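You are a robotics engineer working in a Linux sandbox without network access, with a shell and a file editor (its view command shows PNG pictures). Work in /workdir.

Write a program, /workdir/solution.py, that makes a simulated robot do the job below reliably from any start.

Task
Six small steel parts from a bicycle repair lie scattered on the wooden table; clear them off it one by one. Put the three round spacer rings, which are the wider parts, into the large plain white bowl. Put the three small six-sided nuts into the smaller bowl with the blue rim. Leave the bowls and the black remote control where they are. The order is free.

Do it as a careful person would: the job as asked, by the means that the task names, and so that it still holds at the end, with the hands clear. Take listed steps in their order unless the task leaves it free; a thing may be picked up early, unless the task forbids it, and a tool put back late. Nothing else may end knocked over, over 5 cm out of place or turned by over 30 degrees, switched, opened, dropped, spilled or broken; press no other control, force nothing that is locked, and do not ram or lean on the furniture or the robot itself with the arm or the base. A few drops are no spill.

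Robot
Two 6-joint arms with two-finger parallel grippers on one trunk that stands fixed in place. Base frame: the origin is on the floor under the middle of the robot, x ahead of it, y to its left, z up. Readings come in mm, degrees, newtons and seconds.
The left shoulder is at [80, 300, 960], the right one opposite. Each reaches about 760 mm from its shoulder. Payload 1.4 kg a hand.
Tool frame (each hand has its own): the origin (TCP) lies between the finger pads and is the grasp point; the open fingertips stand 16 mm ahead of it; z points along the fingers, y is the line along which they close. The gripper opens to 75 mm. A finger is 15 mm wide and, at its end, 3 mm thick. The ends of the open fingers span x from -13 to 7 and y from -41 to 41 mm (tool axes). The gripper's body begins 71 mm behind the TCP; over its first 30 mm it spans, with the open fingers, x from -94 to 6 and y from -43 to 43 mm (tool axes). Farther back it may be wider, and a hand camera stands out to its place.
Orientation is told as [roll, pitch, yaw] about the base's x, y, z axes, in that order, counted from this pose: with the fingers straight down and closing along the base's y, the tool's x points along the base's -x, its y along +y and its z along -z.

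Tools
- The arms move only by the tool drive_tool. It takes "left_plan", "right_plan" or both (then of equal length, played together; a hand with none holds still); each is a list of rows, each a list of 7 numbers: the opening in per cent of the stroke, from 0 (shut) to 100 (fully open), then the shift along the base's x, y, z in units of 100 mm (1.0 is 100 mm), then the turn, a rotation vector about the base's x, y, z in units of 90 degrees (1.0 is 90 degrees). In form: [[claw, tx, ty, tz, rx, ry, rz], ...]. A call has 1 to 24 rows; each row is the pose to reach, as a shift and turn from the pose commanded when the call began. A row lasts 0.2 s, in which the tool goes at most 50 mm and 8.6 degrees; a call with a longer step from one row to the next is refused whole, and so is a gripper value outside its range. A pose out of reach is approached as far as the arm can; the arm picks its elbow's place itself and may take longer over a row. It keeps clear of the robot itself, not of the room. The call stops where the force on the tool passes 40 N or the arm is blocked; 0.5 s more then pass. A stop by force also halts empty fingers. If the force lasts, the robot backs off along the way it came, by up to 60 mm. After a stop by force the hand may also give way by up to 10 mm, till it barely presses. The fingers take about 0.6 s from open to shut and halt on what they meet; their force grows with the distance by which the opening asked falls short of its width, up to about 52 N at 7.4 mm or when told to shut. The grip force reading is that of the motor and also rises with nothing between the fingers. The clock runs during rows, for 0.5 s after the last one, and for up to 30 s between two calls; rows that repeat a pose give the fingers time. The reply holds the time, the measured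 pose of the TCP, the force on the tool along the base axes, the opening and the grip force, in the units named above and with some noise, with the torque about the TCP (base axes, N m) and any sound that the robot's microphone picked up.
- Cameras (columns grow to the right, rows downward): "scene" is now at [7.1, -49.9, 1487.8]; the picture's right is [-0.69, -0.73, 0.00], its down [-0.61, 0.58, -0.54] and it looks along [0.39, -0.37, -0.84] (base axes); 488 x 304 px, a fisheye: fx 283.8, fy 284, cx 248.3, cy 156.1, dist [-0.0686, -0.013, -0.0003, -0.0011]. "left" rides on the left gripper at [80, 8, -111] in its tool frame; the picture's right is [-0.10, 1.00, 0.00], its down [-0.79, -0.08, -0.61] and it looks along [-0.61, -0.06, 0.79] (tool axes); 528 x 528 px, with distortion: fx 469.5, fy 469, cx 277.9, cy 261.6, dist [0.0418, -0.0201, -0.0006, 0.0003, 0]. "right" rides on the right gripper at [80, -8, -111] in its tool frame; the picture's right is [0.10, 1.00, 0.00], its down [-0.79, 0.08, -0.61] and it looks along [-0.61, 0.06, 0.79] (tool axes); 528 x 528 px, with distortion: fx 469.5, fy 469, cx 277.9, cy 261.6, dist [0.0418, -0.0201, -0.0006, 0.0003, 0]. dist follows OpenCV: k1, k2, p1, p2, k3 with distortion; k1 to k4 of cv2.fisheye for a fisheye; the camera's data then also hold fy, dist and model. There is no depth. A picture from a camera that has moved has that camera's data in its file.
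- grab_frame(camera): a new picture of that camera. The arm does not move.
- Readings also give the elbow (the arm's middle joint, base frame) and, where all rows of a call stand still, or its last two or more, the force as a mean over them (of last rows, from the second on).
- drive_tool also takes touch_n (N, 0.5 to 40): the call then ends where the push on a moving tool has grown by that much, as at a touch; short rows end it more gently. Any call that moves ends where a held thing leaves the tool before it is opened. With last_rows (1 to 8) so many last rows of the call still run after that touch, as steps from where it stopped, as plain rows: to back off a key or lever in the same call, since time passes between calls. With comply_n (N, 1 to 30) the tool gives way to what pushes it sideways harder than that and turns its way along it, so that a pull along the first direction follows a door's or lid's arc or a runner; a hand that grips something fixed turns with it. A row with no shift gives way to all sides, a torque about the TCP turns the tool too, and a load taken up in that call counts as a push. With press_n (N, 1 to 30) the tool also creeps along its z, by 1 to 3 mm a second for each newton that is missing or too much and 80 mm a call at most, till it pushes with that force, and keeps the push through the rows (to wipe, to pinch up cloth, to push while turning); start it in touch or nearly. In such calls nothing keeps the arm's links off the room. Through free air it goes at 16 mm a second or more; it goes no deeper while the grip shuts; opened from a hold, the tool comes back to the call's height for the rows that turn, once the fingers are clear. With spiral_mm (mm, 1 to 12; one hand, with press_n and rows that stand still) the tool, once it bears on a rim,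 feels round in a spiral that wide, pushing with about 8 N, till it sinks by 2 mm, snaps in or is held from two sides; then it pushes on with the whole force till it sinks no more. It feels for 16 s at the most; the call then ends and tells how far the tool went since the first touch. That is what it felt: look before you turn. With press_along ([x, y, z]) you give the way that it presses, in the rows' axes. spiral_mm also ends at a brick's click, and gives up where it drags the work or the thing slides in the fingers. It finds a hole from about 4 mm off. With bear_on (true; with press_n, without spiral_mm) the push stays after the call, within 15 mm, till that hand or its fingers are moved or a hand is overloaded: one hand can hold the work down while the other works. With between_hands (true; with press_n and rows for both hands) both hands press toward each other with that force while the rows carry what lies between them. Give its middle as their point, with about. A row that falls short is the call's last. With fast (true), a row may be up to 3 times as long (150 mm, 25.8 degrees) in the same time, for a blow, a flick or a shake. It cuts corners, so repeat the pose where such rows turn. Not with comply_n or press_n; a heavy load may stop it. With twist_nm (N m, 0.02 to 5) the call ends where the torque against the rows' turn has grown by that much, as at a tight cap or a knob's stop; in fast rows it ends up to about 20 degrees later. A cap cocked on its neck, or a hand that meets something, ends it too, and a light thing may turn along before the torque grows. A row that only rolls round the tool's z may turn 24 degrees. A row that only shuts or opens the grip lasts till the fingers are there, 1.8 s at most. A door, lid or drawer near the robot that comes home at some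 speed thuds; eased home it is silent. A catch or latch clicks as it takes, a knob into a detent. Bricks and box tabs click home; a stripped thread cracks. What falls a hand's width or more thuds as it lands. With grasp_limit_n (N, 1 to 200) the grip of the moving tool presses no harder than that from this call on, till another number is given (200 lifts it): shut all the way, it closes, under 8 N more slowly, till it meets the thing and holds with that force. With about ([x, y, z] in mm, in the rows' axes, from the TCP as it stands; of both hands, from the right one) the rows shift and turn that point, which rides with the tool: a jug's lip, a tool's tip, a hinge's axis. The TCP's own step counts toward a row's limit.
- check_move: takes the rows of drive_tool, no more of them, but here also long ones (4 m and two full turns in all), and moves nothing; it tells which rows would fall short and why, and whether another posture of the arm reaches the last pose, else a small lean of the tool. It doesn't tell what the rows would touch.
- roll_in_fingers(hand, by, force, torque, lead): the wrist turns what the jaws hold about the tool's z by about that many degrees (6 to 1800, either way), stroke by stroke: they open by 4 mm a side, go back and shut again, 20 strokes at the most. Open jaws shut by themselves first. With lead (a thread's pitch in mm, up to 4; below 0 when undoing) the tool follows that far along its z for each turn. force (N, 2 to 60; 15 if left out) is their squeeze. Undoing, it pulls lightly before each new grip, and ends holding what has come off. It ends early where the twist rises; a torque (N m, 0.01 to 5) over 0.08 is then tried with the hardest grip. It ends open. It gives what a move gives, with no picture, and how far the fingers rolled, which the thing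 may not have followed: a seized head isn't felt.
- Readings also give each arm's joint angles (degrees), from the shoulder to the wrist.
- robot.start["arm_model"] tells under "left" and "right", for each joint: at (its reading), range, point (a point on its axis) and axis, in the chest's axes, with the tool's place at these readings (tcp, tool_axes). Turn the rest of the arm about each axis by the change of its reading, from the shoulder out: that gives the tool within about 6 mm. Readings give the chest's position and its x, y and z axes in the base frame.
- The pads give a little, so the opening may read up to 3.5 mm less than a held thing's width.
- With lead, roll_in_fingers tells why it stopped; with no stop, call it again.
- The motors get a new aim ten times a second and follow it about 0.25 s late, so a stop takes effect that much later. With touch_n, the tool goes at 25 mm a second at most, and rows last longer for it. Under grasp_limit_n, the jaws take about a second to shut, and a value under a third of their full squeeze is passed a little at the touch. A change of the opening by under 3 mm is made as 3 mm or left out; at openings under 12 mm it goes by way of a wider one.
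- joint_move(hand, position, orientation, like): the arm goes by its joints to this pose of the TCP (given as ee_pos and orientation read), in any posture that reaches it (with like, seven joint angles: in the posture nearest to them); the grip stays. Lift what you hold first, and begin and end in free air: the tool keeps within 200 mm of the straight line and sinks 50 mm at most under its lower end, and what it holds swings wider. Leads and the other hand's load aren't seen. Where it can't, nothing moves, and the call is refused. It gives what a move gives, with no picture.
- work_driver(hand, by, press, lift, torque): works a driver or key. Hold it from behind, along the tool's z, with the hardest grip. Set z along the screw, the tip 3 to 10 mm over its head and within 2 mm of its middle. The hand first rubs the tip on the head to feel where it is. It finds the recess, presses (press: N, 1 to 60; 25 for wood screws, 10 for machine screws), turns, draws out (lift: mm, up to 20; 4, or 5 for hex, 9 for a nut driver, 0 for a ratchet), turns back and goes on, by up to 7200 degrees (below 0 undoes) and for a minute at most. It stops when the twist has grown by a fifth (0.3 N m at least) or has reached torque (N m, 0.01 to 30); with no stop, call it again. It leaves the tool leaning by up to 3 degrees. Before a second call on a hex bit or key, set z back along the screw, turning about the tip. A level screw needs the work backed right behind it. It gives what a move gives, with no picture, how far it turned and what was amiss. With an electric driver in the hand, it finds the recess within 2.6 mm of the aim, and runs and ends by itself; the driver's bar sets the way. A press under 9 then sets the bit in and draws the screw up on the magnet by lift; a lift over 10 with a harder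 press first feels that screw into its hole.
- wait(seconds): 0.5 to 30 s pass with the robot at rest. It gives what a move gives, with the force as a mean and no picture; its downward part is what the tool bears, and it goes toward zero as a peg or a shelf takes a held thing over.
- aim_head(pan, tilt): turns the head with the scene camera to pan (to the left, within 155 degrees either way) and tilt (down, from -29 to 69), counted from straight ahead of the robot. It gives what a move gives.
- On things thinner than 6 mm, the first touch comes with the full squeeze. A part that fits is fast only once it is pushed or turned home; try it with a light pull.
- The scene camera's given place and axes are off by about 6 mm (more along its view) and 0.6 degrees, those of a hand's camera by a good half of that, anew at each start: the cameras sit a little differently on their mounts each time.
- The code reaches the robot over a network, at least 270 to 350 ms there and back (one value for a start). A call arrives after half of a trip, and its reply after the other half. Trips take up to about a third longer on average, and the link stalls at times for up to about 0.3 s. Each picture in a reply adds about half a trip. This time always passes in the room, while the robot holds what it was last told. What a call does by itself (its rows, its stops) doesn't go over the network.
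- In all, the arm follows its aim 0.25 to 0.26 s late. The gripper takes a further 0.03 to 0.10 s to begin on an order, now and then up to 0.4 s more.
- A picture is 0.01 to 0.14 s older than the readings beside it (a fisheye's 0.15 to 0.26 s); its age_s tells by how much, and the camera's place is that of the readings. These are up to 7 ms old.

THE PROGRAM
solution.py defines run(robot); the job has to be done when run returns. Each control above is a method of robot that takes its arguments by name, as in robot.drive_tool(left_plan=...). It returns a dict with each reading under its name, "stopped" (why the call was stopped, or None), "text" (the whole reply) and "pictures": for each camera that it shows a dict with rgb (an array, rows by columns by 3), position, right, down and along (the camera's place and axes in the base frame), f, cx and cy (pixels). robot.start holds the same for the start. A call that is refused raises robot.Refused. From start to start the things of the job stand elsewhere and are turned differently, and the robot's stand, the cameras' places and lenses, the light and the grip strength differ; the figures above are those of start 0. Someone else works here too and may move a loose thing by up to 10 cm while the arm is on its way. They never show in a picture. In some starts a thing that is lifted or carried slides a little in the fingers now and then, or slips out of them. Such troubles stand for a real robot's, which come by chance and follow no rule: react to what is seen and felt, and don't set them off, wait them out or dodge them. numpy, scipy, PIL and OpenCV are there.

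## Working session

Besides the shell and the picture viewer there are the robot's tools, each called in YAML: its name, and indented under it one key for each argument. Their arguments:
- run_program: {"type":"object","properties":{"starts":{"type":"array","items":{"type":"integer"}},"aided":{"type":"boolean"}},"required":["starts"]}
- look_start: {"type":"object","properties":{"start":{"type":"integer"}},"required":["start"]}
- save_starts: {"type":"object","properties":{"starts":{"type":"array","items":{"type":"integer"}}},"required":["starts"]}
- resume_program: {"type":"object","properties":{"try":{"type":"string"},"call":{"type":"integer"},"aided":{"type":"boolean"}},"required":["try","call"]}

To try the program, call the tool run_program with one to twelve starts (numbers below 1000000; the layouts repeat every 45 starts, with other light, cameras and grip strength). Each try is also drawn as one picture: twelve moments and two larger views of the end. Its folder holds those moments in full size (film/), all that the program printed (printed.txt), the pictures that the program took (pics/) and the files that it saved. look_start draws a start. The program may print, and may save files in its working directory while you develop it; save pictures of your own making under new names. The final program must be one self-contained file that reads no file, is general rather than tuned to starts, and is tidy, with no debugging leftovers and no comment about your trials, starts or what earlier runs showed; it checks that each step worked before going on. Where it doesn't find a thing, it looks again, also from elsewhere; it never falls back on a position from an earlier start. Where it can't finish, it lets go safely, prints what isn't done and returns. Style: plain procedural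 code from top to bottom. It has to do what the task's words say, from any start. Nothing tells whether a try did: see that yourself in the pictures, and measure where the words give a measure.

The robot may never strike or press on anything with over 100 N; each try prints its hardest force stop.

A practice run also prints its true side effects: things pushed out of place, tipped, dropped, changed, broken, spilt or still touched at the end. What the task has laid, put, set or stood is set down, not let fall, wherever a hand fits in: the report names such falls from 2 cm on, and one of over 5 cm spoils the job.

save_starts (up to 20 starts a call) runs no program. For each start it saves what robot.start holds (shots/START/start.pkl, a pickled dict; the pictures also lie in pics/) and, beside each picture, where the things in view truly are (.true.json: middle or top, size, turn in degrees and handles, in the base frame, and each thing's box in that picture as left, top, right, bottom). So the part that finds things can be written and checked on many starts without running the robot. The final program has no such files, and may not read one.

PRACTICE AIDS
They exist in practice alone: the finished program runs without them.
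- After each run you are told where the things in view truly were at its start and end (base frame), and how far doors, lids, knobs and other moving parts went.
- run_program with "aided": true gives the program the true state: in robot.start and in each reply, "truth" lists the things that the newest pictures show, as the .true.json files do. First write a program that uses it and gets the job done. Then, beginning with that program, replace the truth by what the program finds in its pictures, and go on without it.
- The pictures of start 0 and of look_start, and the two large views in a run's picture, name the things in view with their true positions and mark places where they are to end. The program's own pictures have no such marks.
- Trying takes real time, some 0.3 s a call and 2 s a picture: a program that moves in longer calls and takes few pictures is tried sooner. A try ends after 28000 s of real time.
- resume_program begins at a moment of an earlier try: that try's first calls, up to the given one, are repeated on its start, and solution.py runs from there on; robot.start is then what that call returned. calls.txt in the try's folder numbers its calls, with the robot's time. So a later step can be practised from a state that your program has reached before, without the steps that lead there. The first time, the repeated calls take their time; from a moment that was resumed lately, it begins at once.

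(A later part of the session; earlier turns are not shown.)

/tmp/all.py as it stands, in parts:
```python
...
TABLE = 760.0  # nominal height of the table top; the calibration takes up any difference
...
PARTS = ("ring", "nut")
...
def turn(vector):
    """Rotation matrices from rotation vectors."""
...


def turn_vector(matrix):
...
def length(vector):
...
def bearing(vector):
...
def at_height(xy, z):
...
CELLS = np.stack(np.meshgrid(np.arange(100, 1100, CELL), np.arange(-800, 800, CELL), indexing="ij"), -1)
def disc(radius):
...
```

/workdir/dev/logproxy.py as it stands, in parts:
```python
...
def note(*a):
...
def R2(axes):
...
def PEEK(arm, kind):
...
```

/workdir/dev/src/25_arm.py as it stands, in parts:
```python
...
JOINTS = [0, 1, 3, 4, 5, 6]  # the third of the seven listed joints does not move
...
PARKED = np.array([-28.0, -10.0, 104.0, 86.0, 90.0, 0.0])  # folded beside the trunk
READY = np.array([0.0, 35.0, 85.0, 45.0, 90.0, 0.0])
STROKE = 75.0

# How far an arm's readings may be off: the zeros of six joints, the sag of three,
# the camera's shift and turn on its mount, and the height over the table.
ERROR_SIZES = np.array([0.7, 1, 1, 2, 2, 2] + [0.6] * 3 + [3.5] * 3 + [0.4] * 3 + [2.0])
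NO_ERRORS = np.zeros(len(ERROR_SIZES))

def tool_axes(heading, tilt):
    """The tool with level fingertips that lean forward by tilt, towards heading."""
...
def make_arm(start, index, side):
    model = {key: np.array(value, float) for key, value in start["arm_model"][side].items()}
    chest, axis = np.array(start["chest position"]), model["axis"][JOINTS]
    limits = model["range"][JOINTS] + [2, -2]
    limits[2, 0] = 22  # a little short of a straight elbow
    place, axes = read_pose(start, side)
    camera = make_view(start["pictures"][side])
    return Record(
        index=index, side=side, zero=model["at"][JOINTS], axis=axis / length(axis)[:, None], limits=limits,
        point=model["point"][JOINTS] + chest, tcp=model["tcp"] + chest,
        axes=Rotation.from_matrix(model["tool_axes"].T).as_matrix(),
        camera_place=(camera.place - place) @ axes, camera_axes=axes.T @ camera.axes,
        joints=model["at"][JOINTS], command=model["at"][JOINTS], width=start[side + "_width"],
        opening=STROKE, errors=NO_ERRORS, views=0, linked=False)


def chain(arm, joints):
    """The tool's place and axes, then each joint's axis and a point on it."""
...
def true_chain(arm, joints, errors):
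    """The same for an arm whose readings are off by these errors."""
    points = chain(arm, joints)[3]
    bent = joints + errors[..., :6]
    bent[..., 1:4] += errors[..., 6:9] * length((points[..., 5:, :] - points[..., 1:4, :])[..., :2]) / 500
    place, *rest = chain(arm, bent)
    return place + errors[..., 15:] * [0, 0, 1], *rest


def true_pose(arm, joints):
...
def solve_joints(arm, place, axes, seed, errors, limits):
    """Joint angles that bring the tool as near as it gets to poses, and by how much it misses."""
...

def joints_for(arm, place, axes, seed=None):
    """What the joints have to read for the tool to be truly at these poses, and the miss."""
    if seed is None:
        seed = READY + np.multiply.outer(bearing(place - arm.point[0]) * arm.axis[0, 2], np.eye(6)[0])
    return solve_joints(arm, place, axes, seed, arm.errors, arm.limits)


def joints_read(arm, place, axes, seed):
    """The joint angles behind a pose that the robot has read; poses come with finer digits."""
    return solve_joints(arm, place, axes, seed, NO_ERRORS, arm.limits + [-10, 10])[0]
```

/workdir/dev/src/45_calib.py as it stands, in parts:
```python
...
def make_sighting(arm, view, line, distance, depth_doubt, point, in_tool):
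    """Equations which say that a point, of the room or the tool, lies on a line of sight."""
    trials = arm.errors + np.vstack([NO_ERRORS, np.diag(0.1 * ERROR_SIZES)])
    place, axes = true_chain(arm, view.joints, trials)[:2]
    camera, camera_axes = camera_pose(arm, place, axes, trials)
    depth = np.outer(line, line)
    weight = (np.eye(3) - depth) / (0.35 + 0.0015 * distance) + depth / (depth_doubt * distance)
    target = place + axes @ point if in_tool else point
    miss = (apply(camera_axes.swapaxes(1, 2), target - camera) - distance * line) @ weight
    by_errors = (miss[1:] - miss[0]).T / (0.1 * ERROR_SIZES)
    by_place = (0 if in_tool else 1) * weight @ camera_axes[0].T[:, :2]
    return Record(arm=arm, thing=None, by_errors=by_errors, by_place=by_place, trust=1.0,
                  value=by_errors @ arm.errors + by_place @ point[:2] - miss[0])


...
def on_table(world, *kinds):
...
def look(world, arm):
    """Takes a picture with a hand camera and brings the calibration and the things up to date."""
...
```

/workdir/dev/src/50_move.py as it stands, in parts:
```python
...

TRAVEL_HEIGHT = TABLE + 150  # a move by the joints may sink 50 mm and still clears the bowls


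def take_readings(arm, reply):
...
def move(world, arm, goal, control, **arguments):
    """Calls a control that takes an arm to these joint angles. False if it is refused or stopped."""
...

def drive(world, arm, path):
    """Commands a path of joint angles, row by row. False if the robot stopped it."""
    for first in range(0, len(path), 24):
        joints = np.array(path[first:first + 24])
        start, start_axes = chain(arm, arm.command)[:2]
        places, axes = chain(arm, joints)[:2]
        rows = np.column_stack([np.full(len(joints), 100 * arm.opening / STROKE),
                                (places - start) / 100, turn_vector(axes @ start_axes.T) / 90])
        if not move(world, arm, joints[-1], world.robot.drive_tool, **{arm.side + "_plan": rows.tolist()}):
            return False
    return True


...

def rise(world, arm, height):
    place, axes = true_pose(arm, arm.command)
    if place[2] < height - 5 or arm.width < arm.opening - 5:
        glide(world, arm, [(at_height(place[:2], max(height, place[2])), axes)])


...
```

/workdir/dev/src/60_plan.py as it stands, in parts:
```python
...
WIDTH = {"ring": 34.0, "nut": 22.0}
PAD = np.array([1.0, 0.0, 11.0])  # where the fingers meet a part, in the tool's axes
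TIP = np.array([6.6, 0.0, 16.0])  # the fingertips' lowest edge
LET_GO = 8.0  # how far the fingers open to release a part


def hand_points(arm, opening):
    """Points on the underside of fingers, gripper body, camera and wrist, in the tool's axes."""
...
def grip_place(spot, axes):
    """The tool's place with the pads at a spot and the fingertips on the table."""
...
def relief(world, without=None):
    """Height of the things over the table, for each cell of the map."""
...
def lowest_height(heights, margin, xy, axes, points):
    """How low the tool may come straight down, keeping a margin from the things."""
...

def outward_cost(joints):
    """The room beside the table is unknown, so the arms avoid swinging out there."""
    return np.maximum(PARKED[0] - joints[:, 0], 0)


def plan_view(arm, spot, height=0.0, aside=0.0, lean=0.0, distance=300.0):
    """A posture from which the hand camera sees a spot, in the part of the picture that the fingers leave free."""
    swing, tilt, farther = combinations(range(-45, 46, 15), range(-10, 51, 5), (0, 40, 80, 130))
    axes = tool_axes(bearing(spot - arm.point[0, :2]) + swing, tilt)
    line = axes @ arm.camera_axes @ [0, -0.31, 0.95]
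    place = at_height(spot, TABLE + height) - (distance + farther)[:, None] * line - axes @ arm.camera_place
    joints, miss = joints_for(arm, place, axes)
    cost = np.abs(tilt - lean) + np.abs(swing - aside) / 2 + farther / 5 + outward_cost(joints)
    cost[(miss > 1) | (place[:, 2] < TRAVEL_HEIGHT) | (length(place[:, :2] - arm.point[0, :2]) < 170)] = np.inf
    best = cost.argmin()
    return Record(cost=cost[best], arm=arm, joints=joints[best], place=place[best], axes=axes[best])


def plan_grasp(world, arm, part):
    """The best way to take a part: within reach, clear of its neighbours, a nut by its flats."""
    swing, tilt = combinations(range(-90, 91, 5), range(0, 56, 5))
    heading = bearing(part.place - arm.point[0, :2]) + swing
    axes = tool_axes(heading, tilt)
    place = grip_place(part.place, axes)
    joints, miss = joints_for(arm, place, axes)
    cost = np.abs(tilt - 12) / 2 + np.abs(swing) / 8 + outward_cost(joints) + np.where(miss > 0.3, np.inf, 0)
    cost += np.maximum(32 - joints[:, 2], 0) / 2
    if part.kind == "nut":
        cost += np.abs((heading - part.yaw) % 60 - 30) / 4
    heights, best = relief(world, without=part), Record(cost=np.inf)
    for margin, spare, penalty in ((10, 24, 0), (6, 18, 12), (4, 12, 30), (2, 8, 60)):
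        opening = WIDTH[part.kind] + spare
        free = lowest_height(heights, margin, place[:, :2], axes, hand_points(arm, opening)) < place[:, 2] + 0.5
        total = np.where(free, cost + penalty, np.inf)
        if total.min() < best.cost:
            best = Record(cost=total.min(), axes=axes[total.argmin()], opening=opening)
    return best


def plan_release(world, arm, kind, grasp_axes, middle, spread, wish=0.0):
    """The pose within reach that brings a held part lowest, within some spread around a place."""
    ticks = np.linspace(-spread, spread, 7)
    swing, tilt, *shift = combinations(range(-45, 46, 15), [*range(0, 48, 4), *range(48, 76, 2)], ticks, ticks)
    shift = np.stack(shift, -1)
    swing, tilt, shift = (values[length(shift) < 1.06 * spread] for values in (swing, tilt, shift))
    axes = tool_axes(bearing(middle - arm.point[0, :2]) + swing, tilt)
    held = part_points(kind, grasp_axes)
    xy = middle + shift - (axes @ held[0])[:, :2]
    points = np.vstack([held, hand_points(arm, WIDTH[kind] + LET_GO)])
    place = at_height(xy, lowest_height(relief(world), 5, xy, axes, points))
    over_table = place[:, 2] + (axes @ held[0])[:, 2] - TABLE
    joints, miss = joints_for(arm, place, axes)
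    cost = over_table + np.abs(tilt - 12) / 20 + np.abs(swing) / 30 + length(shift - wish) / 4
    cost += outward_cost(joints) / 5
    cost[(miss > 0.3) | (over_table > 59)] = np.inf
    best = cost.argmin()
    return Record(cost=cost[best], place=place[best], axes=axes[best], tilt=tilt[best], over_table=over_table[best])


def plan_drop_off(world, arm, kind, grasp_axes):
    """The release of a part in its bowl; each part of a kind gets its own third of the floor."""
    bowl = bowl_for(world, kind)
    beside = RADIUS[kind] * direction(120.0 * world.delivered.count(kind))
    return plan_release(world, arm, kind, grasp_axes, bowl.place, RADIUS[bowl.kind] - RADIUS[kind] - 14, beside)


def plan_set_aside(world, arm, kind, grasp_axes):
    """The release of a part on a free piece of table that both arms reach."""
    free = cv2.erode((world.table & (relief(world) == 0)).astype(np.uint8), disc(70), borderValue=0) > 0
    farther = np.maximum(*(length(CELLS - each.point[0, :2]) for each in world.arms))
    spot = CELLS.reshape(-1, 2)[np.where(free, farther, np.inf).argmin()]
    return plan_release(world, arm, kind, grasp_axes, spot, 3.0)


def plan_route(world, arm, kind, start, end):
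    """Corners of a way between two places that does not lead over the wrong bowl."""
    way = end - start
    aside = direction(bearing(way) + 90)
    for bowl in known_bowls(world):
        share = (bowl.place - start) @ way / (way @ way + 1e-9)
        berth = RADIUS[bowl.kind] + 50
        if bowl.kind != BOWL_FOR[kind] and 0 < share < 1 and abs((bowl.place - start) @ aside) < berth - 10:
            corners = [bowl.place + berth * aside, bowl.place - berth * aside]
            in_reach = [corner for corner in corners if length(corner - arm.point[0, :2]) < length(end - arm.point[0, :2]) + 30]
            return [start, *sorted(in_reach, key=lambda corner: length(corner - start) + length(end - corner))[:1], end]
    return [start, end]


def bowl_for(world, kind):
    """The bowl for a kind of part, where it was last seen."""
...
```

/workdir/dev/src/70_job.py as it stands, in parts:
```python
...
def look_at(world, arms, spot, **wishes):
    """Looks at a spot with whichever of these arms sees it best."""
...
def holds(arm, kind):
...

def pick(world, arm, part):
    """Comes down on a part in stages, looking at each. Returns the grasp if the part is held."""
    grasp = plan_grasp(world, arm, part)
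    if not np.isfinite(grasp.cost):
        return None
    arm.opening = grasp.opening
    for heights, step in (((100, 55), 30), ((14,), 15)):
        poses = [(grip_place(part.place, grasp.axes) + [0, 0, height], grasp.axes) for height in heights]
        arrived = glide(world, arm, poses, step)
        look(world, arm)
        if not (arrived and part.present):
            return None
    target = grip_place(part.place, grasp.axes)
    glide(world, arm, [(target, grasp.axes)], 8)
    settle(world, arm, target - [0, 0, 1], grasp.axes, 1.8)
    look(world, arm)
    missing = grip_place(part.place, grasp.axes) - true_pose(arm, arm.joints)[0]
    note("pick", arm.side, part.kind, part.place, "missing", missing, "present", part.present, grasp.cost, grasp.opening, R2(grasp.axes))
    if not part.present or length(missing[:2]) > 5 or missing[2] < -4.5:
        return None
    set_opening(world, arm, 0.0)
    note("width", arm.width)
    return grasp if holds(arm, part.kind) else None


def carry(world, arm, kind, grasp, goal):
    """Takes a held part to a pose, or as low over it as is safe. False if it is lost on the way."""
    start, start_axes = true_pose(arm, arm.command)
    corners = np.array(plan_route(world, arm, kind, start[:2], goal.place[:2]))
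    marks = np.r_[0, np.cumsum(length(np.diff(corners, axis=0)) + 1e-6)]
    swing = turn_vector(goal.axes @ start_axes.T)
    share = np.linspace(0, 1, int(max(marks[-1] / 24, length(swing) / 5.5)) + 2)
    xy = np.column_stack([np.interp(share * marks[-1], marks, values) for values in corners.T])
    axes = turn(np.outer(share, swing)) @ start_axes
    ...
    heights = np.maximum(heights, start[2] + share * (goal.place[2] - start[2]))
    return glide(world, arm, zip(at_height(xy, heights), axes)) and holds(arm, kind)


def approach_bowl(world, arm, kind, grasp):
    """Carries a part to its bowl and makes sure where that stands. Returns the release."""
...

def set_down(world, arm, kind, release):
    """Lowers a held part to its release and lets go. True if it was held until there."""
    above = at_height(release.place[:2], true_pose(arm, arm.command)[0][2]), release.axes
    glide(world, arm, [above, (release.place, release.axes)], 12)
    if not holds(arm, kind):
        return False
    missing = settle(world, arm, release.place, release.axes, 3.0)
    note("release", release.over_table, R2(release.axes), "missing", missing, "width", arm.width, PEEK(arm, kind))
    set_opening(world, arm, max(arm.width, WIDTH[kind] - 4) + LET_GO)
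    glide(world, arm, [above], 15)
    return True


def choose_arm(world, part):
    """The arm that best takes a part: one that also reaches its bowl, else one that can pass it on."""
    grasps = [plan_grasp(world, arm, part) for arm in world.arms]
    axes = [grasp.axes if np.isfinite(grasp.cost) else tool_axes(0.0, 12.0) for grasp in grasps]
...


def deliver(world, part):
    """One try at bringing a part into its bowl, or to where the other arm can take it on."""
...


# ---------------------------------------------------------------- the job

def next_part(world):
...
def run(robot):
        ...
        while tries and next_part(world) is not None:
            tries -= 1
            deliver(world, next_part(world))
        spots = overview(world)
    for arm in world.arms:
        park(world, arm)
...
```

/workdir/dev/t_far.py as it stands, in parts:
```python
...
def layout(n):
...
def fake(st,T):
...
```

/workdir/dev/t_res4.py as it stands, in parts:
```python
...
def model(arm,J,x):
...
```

```bash
cd /workdir/dev; cat > ed.py <<'E'
def sub(f,a,b):
    f='/workdir/dev/src/'+f
    s=open(f).read(); assert s.count(a)==1,(f,a,s.count(a)); open(f,'w').write(s.replace(a,b))
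E
python3 - <<'E'
from ed import sub
sub('25_arm.py','''# the camera's shift and turn on its mount, and the height over the table.
ERROR_SIZES = np.array([0.7, 1, 1, 2, 2, 2] + [0.6] * 3 + [3.5] * 3 + [0.4] * 3 + [2.0])''',
'''# the camera's shift and turn on its mount, and the whole arm's shift against the table.
ERROR_SIZES = np.array([0.7, 1, 1, 2, 2, 2] + [0.6] * 3 + [3.5] * 3 + [0.4] * 3 + [6, 6, 2])''')
sub('25_arm.py','return place + errors[..., 15:] * [0, 0, 1], *rest','return place + errors[..., 15:], *rest')
sub('25_arm.py','''    limits = model["range"][JOINTS] + [2, -2]
    limits[2, 0] = 22  # a little short of a straight elbow
''','''    limits = model["range"][JOINTS] + [2, -2]
''')
sub('25_arm.py','''STROKE = 75.0
''','''STROKE = 75.0

# With its elbow nearly straight an arm moves sloppily and reads its friction as a large force.
ELBOW = 2
BENT, STRETCHED = 40.0, 22.0  # the least elbow angle: as a rule, and where reach demands it
''')
sub('25_arm.py','''def joints_for(arm, place, axes, seed=None):
    """What the joints have to read for the tool to be truly at these poses, and the miss."""
    if seed is None:
        seed = READY + np.multiply.outer(bearing(place - arm.point[0]) * arm.axis[0, 2], np.eye(6)[0])
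    return solve_joints(arm, place, axes, seed, arm.errors, arm.limits)
''','''def joints_for(arm, place, axes, seed=None, elbow=BENT):
    """What the joints have to read for the tool to be truly at these poses, and the miss."""
    if seed is None:
        seed = READY + np.multiply.outer(bearing(place - arm.point[0]) * arm.axis[0, 2], np.eye(6)[0])
    limits = arm.limits.copy()
    limits[ELBOW, 0] = elbow
    return solve_joints(arm, place, axes, seed, arm.errors, limits)
''')
sub('25_arm.py','arm.limits + [-10, 10])[0]','arm.limits + [-2, 2])[0]')
sub('45_calib.py','(0.35 + 0.0015 * distance)','(0.5 + 0.0015 * distance)')
sub('60_plan.py','PAD = np.array([1.0, 0.0, 11.0])','PAD = np.array([0.0, 0.0, 11.0])')
sub('60_plan.py','''range(-90, 91, 5), range(0, 56, 5))''','''range(-90, 91, 5), [*range(0, 45, 5), *range(44, 53, 2)])''')
sub('60_plan.py','''    joints, miss = joints_for(arm, place, axes)
    cost = np.abs(tilt - 12) / 2 + np.abs(swing) / 8 + outward_cost(joints) + np.where(miss > 0.3, np.inf, 0)
    cost += np.maximum(32 - joints[:, 2], 0) / 2
''','''    joints, miss = joints_for(arm, place, axes, elbow=STRETCHED)
    cost = np.abs(tilt - 12) / 2 + np.abs(swing) / 8 + posture_cost(joints) + np.where(miss > 3, np.inf, 20 * miss)
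''')
sub('60_plan.py','''def outward_cost(joints):
    """The room beside the table is unknown, so the arms avoid swinging out there."""
    return np.maximum(PARKED[0] - joints[:, 0], 0)
''','''def posture_cost(joints):
    """The arms avoid a stretched elbow, and swinging out into the unknown room beside the table."""
    return np.maximum(BENT + 8 - joints[:, ELBOW], 0) + np.maximum(PARKED[0] - joints[:, 0], 0)
''')
sub('60_plan.py','farther / 5 + outward_cost(joints)','farther / 5 + posture_cost(joints)')
s=open('src/60_plan.py').read()
a=s.index('    points = np.vstack([held, hand_points(arm, WIDTH[kind] + LET_GO)])'); b=s.index('def plan_drop_off')
s=s[:a]+'''    points = np.vstack([held, hand_points(arm, WIDTH[kind] + LET_GO)])
    for margin in (5, 2):
        place = at_height(xy, lowest_height(relief(world), margin, xy, axes, points))
        over_table = place[:, 2] + (axes @ held[0])[:, 2] - TABLE
        joints, miss = joints_for(arm, place, axes, elbow=STRETCHED)
        cost = over_table + np.abs(tilt - 12) / 20 + np.abs(swing) / 30 + length(shift - wish) / 4
        cost += posture_cost(joints) / 3 + 2 * np.maximum(over_table - 42, 0)
        cost[(miss > 0.3) | (over_table > HIGHEST_RELEASE - 3)] = np.inf
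        best = cost.argmin()
        if np.isfinite(cost[best]) and over_table[best] < HIGHEST_RELEASE - 12:
            break
    return Record(cost=cost[best], place=place[best], axes=axes[best], tilt=tilt[best], over_table=over_table[best])


'''+s[b:]
a=s.index('def plan_set_aside'); b=s.index('def plan_route')
s=s[:a]+'''def meeting_spot(world):
    """A free piece of table that both arms reach."""
    free = cv2.erode((world.table & (relief(world) == 0)).astype(np.uint8), disc(70), borderValue=0) > 0
    farther = np.maximum(*(length(CELLS - arm.point[0, :2]) for arm in world.arms))
    return CELLS.reshape(-1, 2)[np.where(free, farther, np.inf).argmin()]


'''+s[b:]
s=s.replace('''LET_GO = 8.0  # how far the fingers open to release a part
''','''LET_GO = 8.0  # how far the fingers open to release a part
HIGHEST_RELEASE = 60.0  # of a part's middle over the table; from there it falls just under 50 mm into a bowl
''')
open('src/60_plan.py','w').write(s)

s=open('src/50_move.py').read()
a=s.index('def drive('); b=s.index('def rise(')
s=s[:a]+'''def drive_rows(world, arm, joints):
    """Commands postures, one a row, with the arm's present opening."""
    start, start_axes = chain(arm, arm.command)[:2]
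    places, axes = chain(arm, joints)[:2]
    rows = np.column_stack([np.full(len(joints), 100 * arm.opening / STROKE),
                            (places - start) / 100, turn_vector(axes @ start_axes.T) / 90])
    return move(world, arm, joints[-1], world.robot.drive_tool, grasp_limit_n=GRIP_FORCE,
                **{arm.side + "_plan": rows.tolist()})


def drive(world, arm, path):
    """Follows a path of postures, starting and ending gently. False if the robot stopped it."""
    false_alarms = 0
    while len(path):
        path = np.vstack([arm.command, path])
        marks = np.r_[0, np.cumsum(np.maximum(np.abs(np.diff(path, axis=0)).max(1) / 6, 1))]
        span = marks[-1] / np.ceil(marks[-1] / 16)
        time = np.linspace(0, 1, max(int(np.ceil(1.5 * span)), 4) + 1)[1:]
        steps = span * time ** 2 * (3 - 2 * time)
        if drive_rows(world, arm, np.column_stack([np.interp(steps, marks, angles) for angles in path.T])):
            path = path[marks > span + 1e-6]
        elif false_alarms < 3 and arm.joints[ELBOW] < BENT - 5 and arm.width > 10:
            false_alarms += 1
            path = path[min(length(chain(arm, path)[0] - chain(arm, arm.joints)[0]).argmin() + 1, len(path) - 1):]
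        else:
            return False
    return True


def set_opening(world, arm, opening):
    arm.opening = opening
    return drive_rows(world, arm, arm.command[None])


def glide(world, arm, poses, step=30.0, elbow=BENT):
    """Takes the tool along straight lines through true poses, or as near them as it gets."""
    start, start_axes = true_pose(arm, arm.command)
    path = [arm.command]
    for place, axes in poses:
        swing = turn_vector(axes @ start_axes.T)
        count = int(max(length(place - start) / step, length(swing) / 6)) + 1
        share = np.arange(1, count + 1)[:, None] / count
        line = start + share * (place - start), turn(share * swing) @ start_axes
        path.extend(joints_for(arm, *line, path[-1], elbow)[0])
        start, start_axes = place, axes
    return drive(world, arm, path[1:])


def settle(world, arm, place, axes, tolerance):
    """Takes up the joints' friction, which leaves each short of its aim. Returns what is still missing."""
    goal = joints_for(arm, place, axes, arm.joints, STRETCHED)[0]
    for _ in range(3):
        if length(place - true_pose(arm, arm.joints)[0]) < tolerance:
            break
        missing, lag = goal - arm.joints, arm.command - arm.joints
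        lead = np.where(lag * missing > 0, np.minimum(np.abs(lag), 1.6), np.minimum(np.abs(lag) / 2, 0.4))
        if not drive(world, arm, [np.where(np.abs(missing) > 0.05, goal + np.sign(missing) * lead, arm.command)]):
            break
    return place - true_pose(arm, arm.joints)[0]


'''+s[b:]
s=s.replace('''still clears the bowls
''','''still clears the bowls
GRIP_FORCE = 20.0  # ample for these light parts, which a harder grip can squeeze out
''')
open('src/50_move.py','w').write(s)

s=open('src/70_job.py').read()
a=s.index('def pick('); b=s.index('def carry(')
s=s[:a]+'''def pick(world, arm, part):
    """Comes down on a part in stages, looking at each. Returns the grasp if the part is held."""
    grasp = plan_grasp(world, arm, part)
    if not np.isfinite(grasp.cost):
        return None
    arm.opening = grasp.opening
    for heights, step, elbow in (((100, 55), 35, BENT), ((14,), 15, STRETCHED)):
        poses = [(grip_place(part.place, grasp.axes) + [0, 0, height], grasp.axes) for height in heights]
        arrived = glide(world, arm, poses, step, elbow)
        look(world, arm)
        if not (arrived and part.present):
            return None
    glide(world, arm, [(grip_place(part.place, grasp.axes), grasp.axes)], 6, STRETCHED)
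    for slack in (2.0, 2.5, 4.0):
        settle(world, arm, grip_place(part.place, grasp.axes) - [0, 0, 1.5], grasp.axes, 1.8)
        look(world, arm)
        missing = grip_place(part.place, grasp.axes) - true_pose(arm, arm.joints)[0]
        note("pick", arm.side, part.kind, part.place, "missing", missing, "present", part.present, grasp.cost, grasp.opening, R2(grasp.axes), arm.joints[2])
        if not part.present:
            return None
        if length(missing[:2]) < slack and missing[2] > 1 - slack:
            set_opening(world, arm, 0.0)
            note("width", arm.width)
            return grasp if holds(arm, part.kind) else None
    return None


'''+s[b:]
a=s.index('def set_down('); b=s.index('def choose_arm(')
s=s[:a]+'''def set_down(world, arm, kind, release):
    """Lowers a held part and lets go if it has come low enough. True if it was let go there."""
    above = at_height(release.place[:2], true_pose(arm, arm.command)[0][2]), release.axes
    glide(world, arm, [above, (release.place, release.axes)], 12, STRETCHED)
    if not holds(arm, kind):
        return False
    missing = settle(world, arm, release.place, release.axes, 2.5)
    note("release", release.over_table, R2(release.axes), arm.joints[2], "missing", missing, "width", arm.width, PEEK(arm, kind))
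    there = holds(arm, kind) and length(missing) < 12 and release.over_table - missing[2] < HIGHEST_RELEASE
    if there:
        set_opening(world, arm, arm.width + LET_GO)
    glide(world, arm, [above], 15, STRETCHED)
    return there


'''+s[b:]
a=s.index('def deliver('); b=s.index('# ---------------------------------------------------------------- the job')
s=s[:a]+'''def bring(world, arm, part, grasp):
    """Puts a held part into its bowl, else on the table for another try. True if it is in the bowl."""
    kind = part.kind
    release = approach_bowl(world, arm, kind, grasp)
    if release and set_down(world, arm, kind, release):
        return True
    if not holds(arm, kind):  # it has slipped out
        note("LOST", kind, true_pose(arm, arm.joints)[0])
        return False
    for spot in (meeting_spot(world), part.place, part.place):
        release = plan_release(world, arm, kind, grasp.axes, spot, 3.0)
        if holds(arm, kind) and np.isfinite(release.cost) and carry(world, arm, kind, grasp, release):
            set_down(world, arm, kind, release)
    return False


def deliver(world, part):
    """One try at a part. True if it is in its bowl."""
    arm = choose_arm(world, part)
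    part.tries += 1
    if arm is None:
        return False
    grasp = look_at(world, [arm], part.place) and part.present and pick(world, arm, part)
    part.present &= not grasp
    done = bool(grasp) and bring(world, arm, part, grasp)
    if done:
        world.delivered.append(part.kind)
    if arm.opening == 0:
        set_opening(world, arm, arm.width + LET_GO)
    rise(world, arm, TABLE + 100)
    arm.opening = STROKE
    return done


'''+s[b:]
s=s.replace('''            tries -= 1
            deliver(world, next_part(world))
''','''            tries -= 1
            if not deliver(world, next_part(world)):
                break
''')
s=s.replace("marks[-1] / 24, length(swing) / 5.5","marks[-1] / 28, length(swing) / 5.5")
s=s.replace("zip(at_height(xy, heights), axes))","zip(at_height(xy, heights), axes), 35)")
open('src/70_job.py','w').write(s)
E
sed -i 's/"the other arm can take it on"/x/' src/70_job.py; sh build.sh; export OMP_NUM_THREADS=1 OPENBLAS_NUM_THREADS=1; cat > t_plan.py <<'E'
from t_far import *
import multiprocessing as mp
def job(n):
    st,T=layout(n); w=fake(st,T); out=[]
    for part in on_table(w,*PARTS):
        if bowl_for(w,part.kind) is None: continue
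        res=[]
        for arm in w.arms:
            g=plan_grasp(w,arm,part)
            r=plan_drop_off(w,arm,part.kind,g.axes if np.isfinite(g.cost) else tool_axes(0.,12.))
            res.append((g,r))
        rel=np.array([r.cost for g,r in res]); c=np.array([g.cost for g,r in res])+2*np.minimum(rel,200+rel.min())
        k=c.argmin(); g,r=res[k]; arm=w.arms[k]
        if not np.isfinite(c[k]): out.append('%s NONE %s'%(part.kind,part.place)); continue
        j=joints_for(arm,grip_place(part.place,g.axes),g.axes,elbow=STRETCHED)[0]; j2=joints_for(arm,r.place,r.axes,elbow=STRETCHED)[0]
        out.append('%s%s g%.0f e%.0f>'%(part.kind[0],'RL'[k],g.cost,j[2])+('%.0f t%.0f e%.0f'%(r.over_table,r.tilt,j2[2]) if np.isfinite(r.cost) else 'RELAY'))
    return '%d '%n+' | '.join(out)
if __name__=='__main__':
    with mp.Pool(2) as P:
        for l in P.imap(job,[int(a) for a in sys.argv[1:]] or range(45)): print(l)
E
time python3 t_plan.py
```

```text
1073 ../solution.py
0 rR g1 e54>22 t36 e55 | rR g1 e99>22 t36 e55 | rR g2 e56>21 t36 e55 | nR g2 e73>25 t48 e50 | nR g6 e54>25 t48 e50 | nR g1 e85>25 t48 e50
1 rL g1 e81>28 t54 e34 | rR g1 e54>28 t54 e30 | rR g1 e101>28 t54 e30 | nR g2 e78>15 t20 e66 | nR g10 e66>15 t20 e66
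2 rL g1 e91>18 t20 e53 | rL g1 e125>18 t20 e53 | rL g1 e108>18 t20 e53 | nR g8 e55>16 t36 e48 | nL g5 e61>17 t32 e51 | nR g4 e58>18 t36 e48
3 rL g4 e56>33 t54 e33 | rL g6 e46>33 t54 e33 | rL g12 e58>32 t54 e33 | nR g15 e48>47 t68 e34 | nR g11 e58>48 t68 e34 | nR g4 e82>50 t68 e33
4 rL g1 e101>19 t24 e55 | rL g2 e108>18 t24 e55 | rL g1 e89>19 t24 e55 | nR g15 e51>18 t48 e52 | nL g5 e46>17 t36 e53 | nL g23 e50>16 t36 e52
5 rL g12 e53>46 t60 e25 | rR g2 e51>35 t56 e33 | rR g1 e67>36 t56 e33 | nR g3 e53>18 t36 e49 | nR g2 e86>17 t36 e49 | nR g2 e68>18 t36 e49
6 rL g2 e60>18 t24 e52 | rR g1 e70>18 t20 e65 | rR g1 e117>18 t20 e65 | nR g1 e127>16 t16 e80 | nR g4 e115>16 t16 e80 | nR g1 e107>16 t16 e80
7 rR g37 e31>18 t48 e59 | rR g2 e73>24 t44 e54 | rR g3 e82>23 t44 e54 | nR g10 e52>15 t24 e51 | nR g4 e89>16 t24 e51
8 rL g1 e128>18 t20 e56 | rR g1 e101>18 t20 e91 | rR g1 e134>18 t20 e91 | nR g4 e82>16 t16 e123 | nR g10 e134>14 t20 e127 | nR g3 e153>16 t16 e123
9 rL g1 e100>24 t44 e47 | rL g6 e55>22 t44 e47 | rL g2 e52>23 t44 e47 | nR g11 e49>29 t52 e35 | nR g5 e60>30 t52 e35 | nR g2 e83>31 t52 e35
10 rL g16 e49>27 t50 e29 | rL g1 e63>34 t54 e39 | rL g4 e59>33 t54 e40 | nR g4 e92>18 t36 e55
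11 rL g7 e57>46 t60 e32 | rR g1 e76>38 t58 e32 | rR g1 e88>38 t58 e32 | nR g3 e55>29 t56 e42 | nR g4 e88>29 t56 e42
12 rL g4 e53>43 t64 e27 | rL g1 e65>47 t58 e31 | rL g10 e47>48 t62 e29 | nR g4 e49>41 t64 e41 | nR g5 e55>41 t64 e41 | nR g5 e89>41 t64 e41
13 rL g1 e59>24 t44 e44 | rL g1 e69>24 t44 e44 | rL g2 e50>23 t44 e44 | nR g3 e69>20 t44 e49 | nR g3 e83>20 t44 e49 | nR g1 e65>20 t44 e49
14 rL g2 e87>22 t40 e55 | rL g1 e123>23 t40 e55 | rL g1 e69>23 t40 e55 | nR g2 e124>15 t16 e93 | nR g2 e108>16 t16 e93 | nR g4 e105>16 t16 e93
15 rR g14 e58>49 t64 e29 | rR g4 e60>51 t64 e29 | rR g2 e60>51 t64 e28 | nR g10 e49>15 t36 e47 | nR g2 e90>18 t36 e47 | nR g7 e50>16 t36 e47
16 rL g12 e60>21 t50 e33 | rL g1 e60>27 t48 e37 | rL g2 e60>25 t52 e40 | nR g7 e51>21 t44 e40 | nR g4 e94>23 t44 e40
17 rR g9 e58>16 t32 e58 | rR g4 e50>18 t28 e49 | rR g1 e103>20 t28 e49 | nR g2 e53>16 t16 e92 | nR g8 e128>15 t16 e92 | nR g10 e109>15 t16 e92
18 rL g4 e56>22 t44 e35 | rL g1 e81>27 t48 e49 | rL g1 e75>27 t48 e49 | nL g21 e48>45 t68 e22 | nL g1 e56>48 t68 e23 | nL g18 e53>46 t68 e23
19 rL g2 e60>17 t20 e64 | rL g12 e102>17 t28 e80 | rL g9 e48>17 t28 e80 | nR g3 e60>44 t66 e26 | nR g2 e69>44 t66 e26 | nR g5 e52>43 t66 e26
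20 rR g15 e49>17 t40 e62 | rR g1 e59>22 t36 e52 | rR g1 e109>22 t36 e52 | nR g6 e58>14 t20 e76 | nR g4 e100>15 t20 e76
21 rL g1 e105>24 t44 e56 | rL g2 e79>23 t44 e56 | rL g1 e77>24 t44 e56 | nR g3 e116>16 t16 e47 | nR g3 e103>16 t16 e47 | nR g2 e78>16 t16 e47
22 rL g2 e58>18 t24 e47 | rL g4 e105>17 t24 e47 | rL g1 e100>19 t24 e46
23 rL g1 e105>24 t44 e44 | rL g1 e81>24 t44 e44 | rL g2 e59>23 t44 e44 | nR g4 e93>16 t24 e55 | nR g2 e109>16 t24 e55
24 rL g6 e46>22 t44 e54 | rL g1 e77>24 t44 e54 | rL g4 e59>22 t44 e54 | nR g5 e57>19 t40 e52 | nR g3 e110>20 t40 e52
25 rL g14 e57>49 t64 e25 | rL g9 e49>50 t64 e25 | rL g12 e48>50 t64 e25
26 rL g1 e87>20 t28 e47 | rL g5 e91>19 t28 e47 | rL g1 e57>20 t28 e47 | nR g5 e55>29 t56 e41 | nR g10 e53>28 t56 e41 | nR g5 e80>29 t56 e41
27 rR g4 e57>17 t20 e57 | rR g1 e85>18 t20 e57 | rR g2 e112>17 t20 e56 | nR g4 e117>15 t20 e89 | nR g1 e130>15 t20 e89 | nR g2 e150>15 t20 e89
28 rL g9 e60>19 t44 e46 | rL g1 e100>24 t44 e49 | rL g1 e85>24 t44 e49 | nR g2 e86>23 t44 e39 | nR g2 e70>23 t44 e39 | nR g4 e93>23 t44 e39
29 rL g1 e88>18 t20 e61 | rL g8 e108>17 t20 e61 | rL g1 e77>18 t20 e61 | nR g3 e133>16 t16 e62 | nR g1 e104>16 t16 e62 | nR g4 e129>16 t16 e62
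30 rR g1 e79>21 t32 e54 | rR g1 e93>21 t32 e54 | rR g1 e112>21 t32 e54 | nR g2 e107>16 t28 e46 | nR g4 e100>16 t28 e46
31 rL g1 e79>24 t44 e52 | rL g4 e52>22 t44 e52 | rL g1 e80>24 t44 e52 | nR g5 e102>37 t58 e45 | nR g4 e86>37 t58 e45
32 rL g15 e66>30 t52 e39 | rL g1 e98>32 t52 e39 | rL g7 e51>30 t52 e39 | nR g27 e49>16 t40 e49 | nR g4 e53>17 t36 e40
33 rL g1 e91>25 t48 e55 | rL g1 e74>25 t48 e55 | rL g2 e59>24 t48 e55 | nR g11 e58>18 t44 e49 | nR g5 e51>19 t44 e49 | nR g4 e64>20 t44 e49
34 rL g7 e55>32 t54 e40 | rL g1 e62>34 t54 e40 | rL g2 e54>33 t54 e40 | nR g10 e54>18 t40 e44 | nR g2 e52>20 t40 e45 | nR g4 e72>20 t40 e45
35 rL g1 e66>19 t24 e49 | rL g2 e106>18 t24 e49 | rL g1 e81>19 t24 e49 | nR g8 e52>19 t48 e48
36 rL g1 e140>18 t20 e45 | rL g1 e119>18 t20 e45 | rL g1 e80>18 t20 e45 | nR g1 e106>16 t16 e97 | nR g5 e146>16 t16 e97 | nR g3 e137>16 t16 e97
37 rL g1 e98>18 t20 e61 | rL g2 e113>17 t20 e61 | rL g1 e88>18 t20 e61 | nR g12 e63>16 t16 e68 | nR g6 e140>16 t16 e68 | nR g4 e143>16 t16 e68
38 rR g14 e53>17 t40 e78 | rR g1 e79>20 t28 e52 | rR g1 e66>20 t28 e52 | nR g8 e53>22 t44 e46 | nR g3 e87>23 t44 e46 | nR g4 e106>23 t44 e46
39 rL g1 e126>21 t32 e52 | rL g1 e101>21 t32 e52 | rL g12 e54>17 t36 e60 | nR g5 e86>15 t20 e54 | nR g8 e94>14 t24 e64 | nR g3 e70>15 t20 e54
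40 rL g1 e63>18 t20 e54 | rR g4 e54>17 t20 e70 | rL g6 e48>17 t20 e54 | nR g4 e65>15 t20 e112 | nR g15 e134>14 t20 e112 | nR g4 e149>15 t20 e112
41 rL g1 e118>18 t20 e48 | rL g1 e102>18 t20 e48 | rL g2 e57>18 t20 e48 | nR g4 e107>16 t16 e69 | nR g4 e107>16 t16 e69
42 rL g1 e98>18 t20 e61 | rL g1 e111>18 t20 e61 | rL g11 e107>17 t24 e70 | nR g5 e80>17 t28 e49 | nR g4 e104>17 t28 e49 | nR g7 e72>16 t28 e49
43 rL g1 e92>23 t40 e54 | rL g1 e94>23 t40 e54 | rL g2 e60>22 t40 e54 | nR g5 e103>16 t16 e73 | nR g3 e128>16 t16 e73 | nR g2 e132>16 t16 e73
44 rL g1 e56>22 t36 e53 | rL g1 e126>22 t36 e53 | rL g1 e115>22 t36 e53 | nL g14 e54>15 t36 e55
real	6m11.563s
user	10m50.974s
sys	0m57.571s
```

run_program:
  starts: [25,3,15,7,18,32]
  aided: true

```text
start 25: the program ran to its end; ended at 386 s after 193 calls; force stops 0; side effects: stem spacer was let fall 3 cm into its place; stem spacer was let fall 4 cm into its place; axle nut was let fall 3 cm into its place; picture: runs/013_start25/film.png
truly, at the start (base frame, mm): stem spacer middle [678.0, 195.0, 765.0], turned -106.0 degrees; cereal bowl middle [765.0, 69.0, 796.0], turned -8.0 degrees; stem spacer middle [629.0, 119.0, 765.0], turned -62.0 degrees; stem spacer middle [590.0, -22.0, 765.0], turned 13.0 degrees; axle nut middle [763.0, -321.0, 764.0], turned 146.0 degrees; axle nut middle [635.0, -244.0, 764.0], turned 63.0 degrees
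truly, at the end (base frame, mm): stem spacer middle [775.0, 67.0, 782.0], turned -128.0 degrees; cereal bowl middle [764.0, 69.0, 796.0], turned -8.0 degrees; prep bowl middle [814.0, -203.0, 786.0], turned -55.0 degrees
truly, parts that move: remote power button slides from 0 (shut) to 4 (open) mm: -0 at the start, -0 to -0 on the way, -0 at the end; remote channel button slides from 0 (shut) to 4 (open) mm: -0 at the start, -0 to -0 on the way, -0 at the end
delivered ['nut', 'nut', 'nut', 'ring', 'ring', 'ring'] []

start 3: the program ran to its end; ended at 416 s after 212 calls; force stops 4, the hardest at 48 N; side effects: axle nut was let fall 3 cm into its place; axle nut was let fall 3 cm into its place; picture: runs/013_start3/film.png
truly, at the start (base frame, mm): stem spacer middle [565.0, 102.0, 765.0], turned 127.0 degrees; cereal bowl middle [695.0, 36.0, 796.0], turned -88.0 degrees; stem spacer middle [495.0, -48.0, 765.0], turned 144.0 degrees; stem spacer middle [509.0, -105.0, 765.0], turned 95.0 degrees; axle nut middle [695.0, -360.0, 764.0], turned 15.0 degrees; prep bowl middle [809.0, -145.0, 786.0], turned -139.0 degrees; axle nut middle [632.0, -203.0, 764.0], turned 144.0 degrees; axle nut middle [504.0, -292.0, 764.0], turned 115.0 degrees
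truly, at the end (base frame, mm): stem spacer middle [696.0, 41.0, 782.0], turned 118.0 degrees; cereal bowl middle [694.0, 35.0, 796.0], turned -88.0 degrees; prep bowl middle [807.0, -146.0, 786.0], turned -143.0 degrees
truly, parts that move: remote power button slides from 0 (shut) to 4 (open) mm: -0 at the start, -0 to -0 on the way, -0 at the end; remote channel button slides from 0 (shut) to 4 (open) mm: -0 at the start, -0 to -0 on the way, -0 at the end
delivered ['nut', 'nut', 'nut', 'ring', 'ring', 'ring'] []

start 15: the program ran to its end; ended at 423 s after 220 calls; force stops 0; side effects: stem spacer was let fall 3 cm into its place; picture: runs/013_start15/film.png
truly, at the start (base frame, mm): stem spacer middle [574.0, 57.0, 765.0], turned 169.0 degrees; cereal bowl middle [741.0, -11.0, 796.0], turned -36.0 degrees; stem spacer middle [470.0, 46.0, 765.0], turned -169.0 degrees; stem spacer middle [553.0, -158.0, 765.0], turned -80.0 degrees; axle nut middle [652.0, -363.0, 764.0], turned -47.0 degrees; prep bowl middle [673.0, -236.0, 786.0], turned -41.0 degrees; axle nut middle [483.0, -302.0, 764.0], turned -97.0 degrees; axle nut middle [607.0, -354.0, 764.0], turned 3.0 degrees
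truly, at the end (base frame, mm): cereal bowl middle [740.0, -12.0, 796.0], turned -38.0 degrees; stem spacer middle [746.0, -25.0, 772.0], turned -176.0 degrees; prep bowl middle [673.0, -236.0, 786.0], turned -41.0 degrees
truly, parts that move: remote channel button slides from 0 (shut) to 4 (open) mm: -0 at the start, -0 to -0 on the way, -0 at the end; remote power button slides from 0 (shut) to 4 (open) mm: -0 at the start, -0 to -0 on the way, -0 at the end
delivered ['nut', 'nut', 'nut', 'ring', 'ring', 'ring'] []

start 7: the program ran to its end; ended at 381 s after 191 calls; force stops 0; side effects: none; picture: runs/013_start7/film.png
truly, at the start (base frame, mm): stem spacer middle [580.0, 170.0, 765.0], turned -38.0 degrees; cereal bowl middle [653.0, -77.0, 796.0], turned 172.0 degrees; stem spacer middle [483.0, -107.0, 765.0], turned -59.0 degrees; stem spacer middle [506.0, -166.0, 765.0], turned -124.0 degrees; axle nut middle [651.0, -346.0, 764.0], turned 31.0 degrees; prep bowl middle [614.0, -237.0, 786.0], turned 99.0 degrees; axle nut middle [459.0, -158.0, 764.0], turned -88.0 degrees
truly, at the end (base frame, mm): stem spacer middle [663.0, -92.0, 782.0], turned -56.0 degrees; cereal bowl middle [653.0, -78.0, 796.0], turned 172.0 degrees; stem spacer middle [653.0, -54.0, 778.0], turned -107.0 degrees; axle nut middle [612.0, -221.0, 771.0], turned 41.0 degrees; prep bowl middle [614.0, -237.0, 786.0], turned 99.0 degrees; axle nut middle [624.0, -239.0, 771.0], turned 102.0 degrees
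truly, parts that move: remote channel button slides from 0 (shut) to 4 (open) mm: -0 at the start, -0 to -0 on the way, -0 at the end; remote power button slides from 0 (shut) to 4 (open) mm: -0 at the start, -0 to -0 on the way, -0 at the end
delivered ['nut', 'nut', 'ring', 'nut', 'ring', 'ring'] []

start 18: the program ran to its end; ended at 409 s after 208 calls; force stops 0; side effects: axle nut was let fall 3 cm into its place; axle nut was let fall 2 cm into its place; picture: runs/013_start18/film.png
truly, at the start (base frame, mm): stem spacer middle [600.0, 357.0, 765.0], turned 136.0 degrees; cereal bowl middle [710.0, 217.0, 796.0], turned 93.0 degrees; stem spacer middle [498.0, 221.0, 765.0], turned -111.0 degrees; stem spacer middle [486.0, 127.0, 765.0], turned 125.0 degrees; axle nut middle [643.0, -53.0, 764.0], turned -12.0 degrees; prep bowl middle [768.0, 11.0, 786.0], turned 119.0 degrees; axle nut middle [498.0, 63.0, 764.0], turned -179.0 degrees; axle nut middle [543.0, -130.0, 764.0], turned 35.0 degrees
truly, at the end (base frame, mm): cereal bowl middle [710.0, 217.0, 796.0], turned 93.0 degrees; prep bowl middle [767.0, 11.0, 786.0], turned 116.0 degrees
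truly, parts that move: remote channel button slides from 0 (shut) to 4 (open) mm: -0 at the start, -0 to -0 on the way, -0 at the end; remote power button slides from 0 (shut) to 4 (open) mm: -0 at the start, -0 to -0 on the way, -0 at the end
delivered ['nut', 'nut', 'nut', 'ring', 'ring', 'ring'] []

start 32: the program ran to its end; ended at 420 s after 209 calls; force stops 0; side effects: none; picture: runs/013_start32/film.png
truly, at the start (base frame, mm): stem spacer middle [666.0, 246.0, 765.0], turned -48.0 degrees; cereal bowl middle [719.0, 128.0, 796.0], turned 91.0 degrees; stem spacer middle [452.0, 224.0, 765.0], turned 119.0 degrees; stem spacer middle [554.0, 10.0, 765.0], turned 122.0 degrees; axle nut middle [683.0, -159.0, 764.0], turned -10.0 degrees; prep bowl middle [641.0, -70.0, 786.0], turned 180.0 degrees; axle nut middle [552.0, -116.0, 764.0], turned 161.0 degrees
truly, at the end (base frame, mm): stem spacer middle [718.0, 128.0, 782.0], turned -20.0 degrees; cereal bowl middle [719.0, 128.0, 796.0], turned 91.0 degrees; stem spacer middle [757.0, 128.0, 780.0], turned 120.0 degrees; prep bowl middle [641.0, -70.0, 786.0], turned -179.0 degrees
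truly, parts that move: remote power button slides from 0 (shut) to 4 (open) mm: -0 at the start, -0 to -0 on the way, -0 at the end; remote channel button slides from 0 (shut) to 4 (open) mm: -0 at the start, -0 to -0 on the way, -0 at the end
delivered ['nut', 'nut', 'nut', 'ring', 'ring', 'ring'] [('nut', array([680.5, 153.6]))]
```

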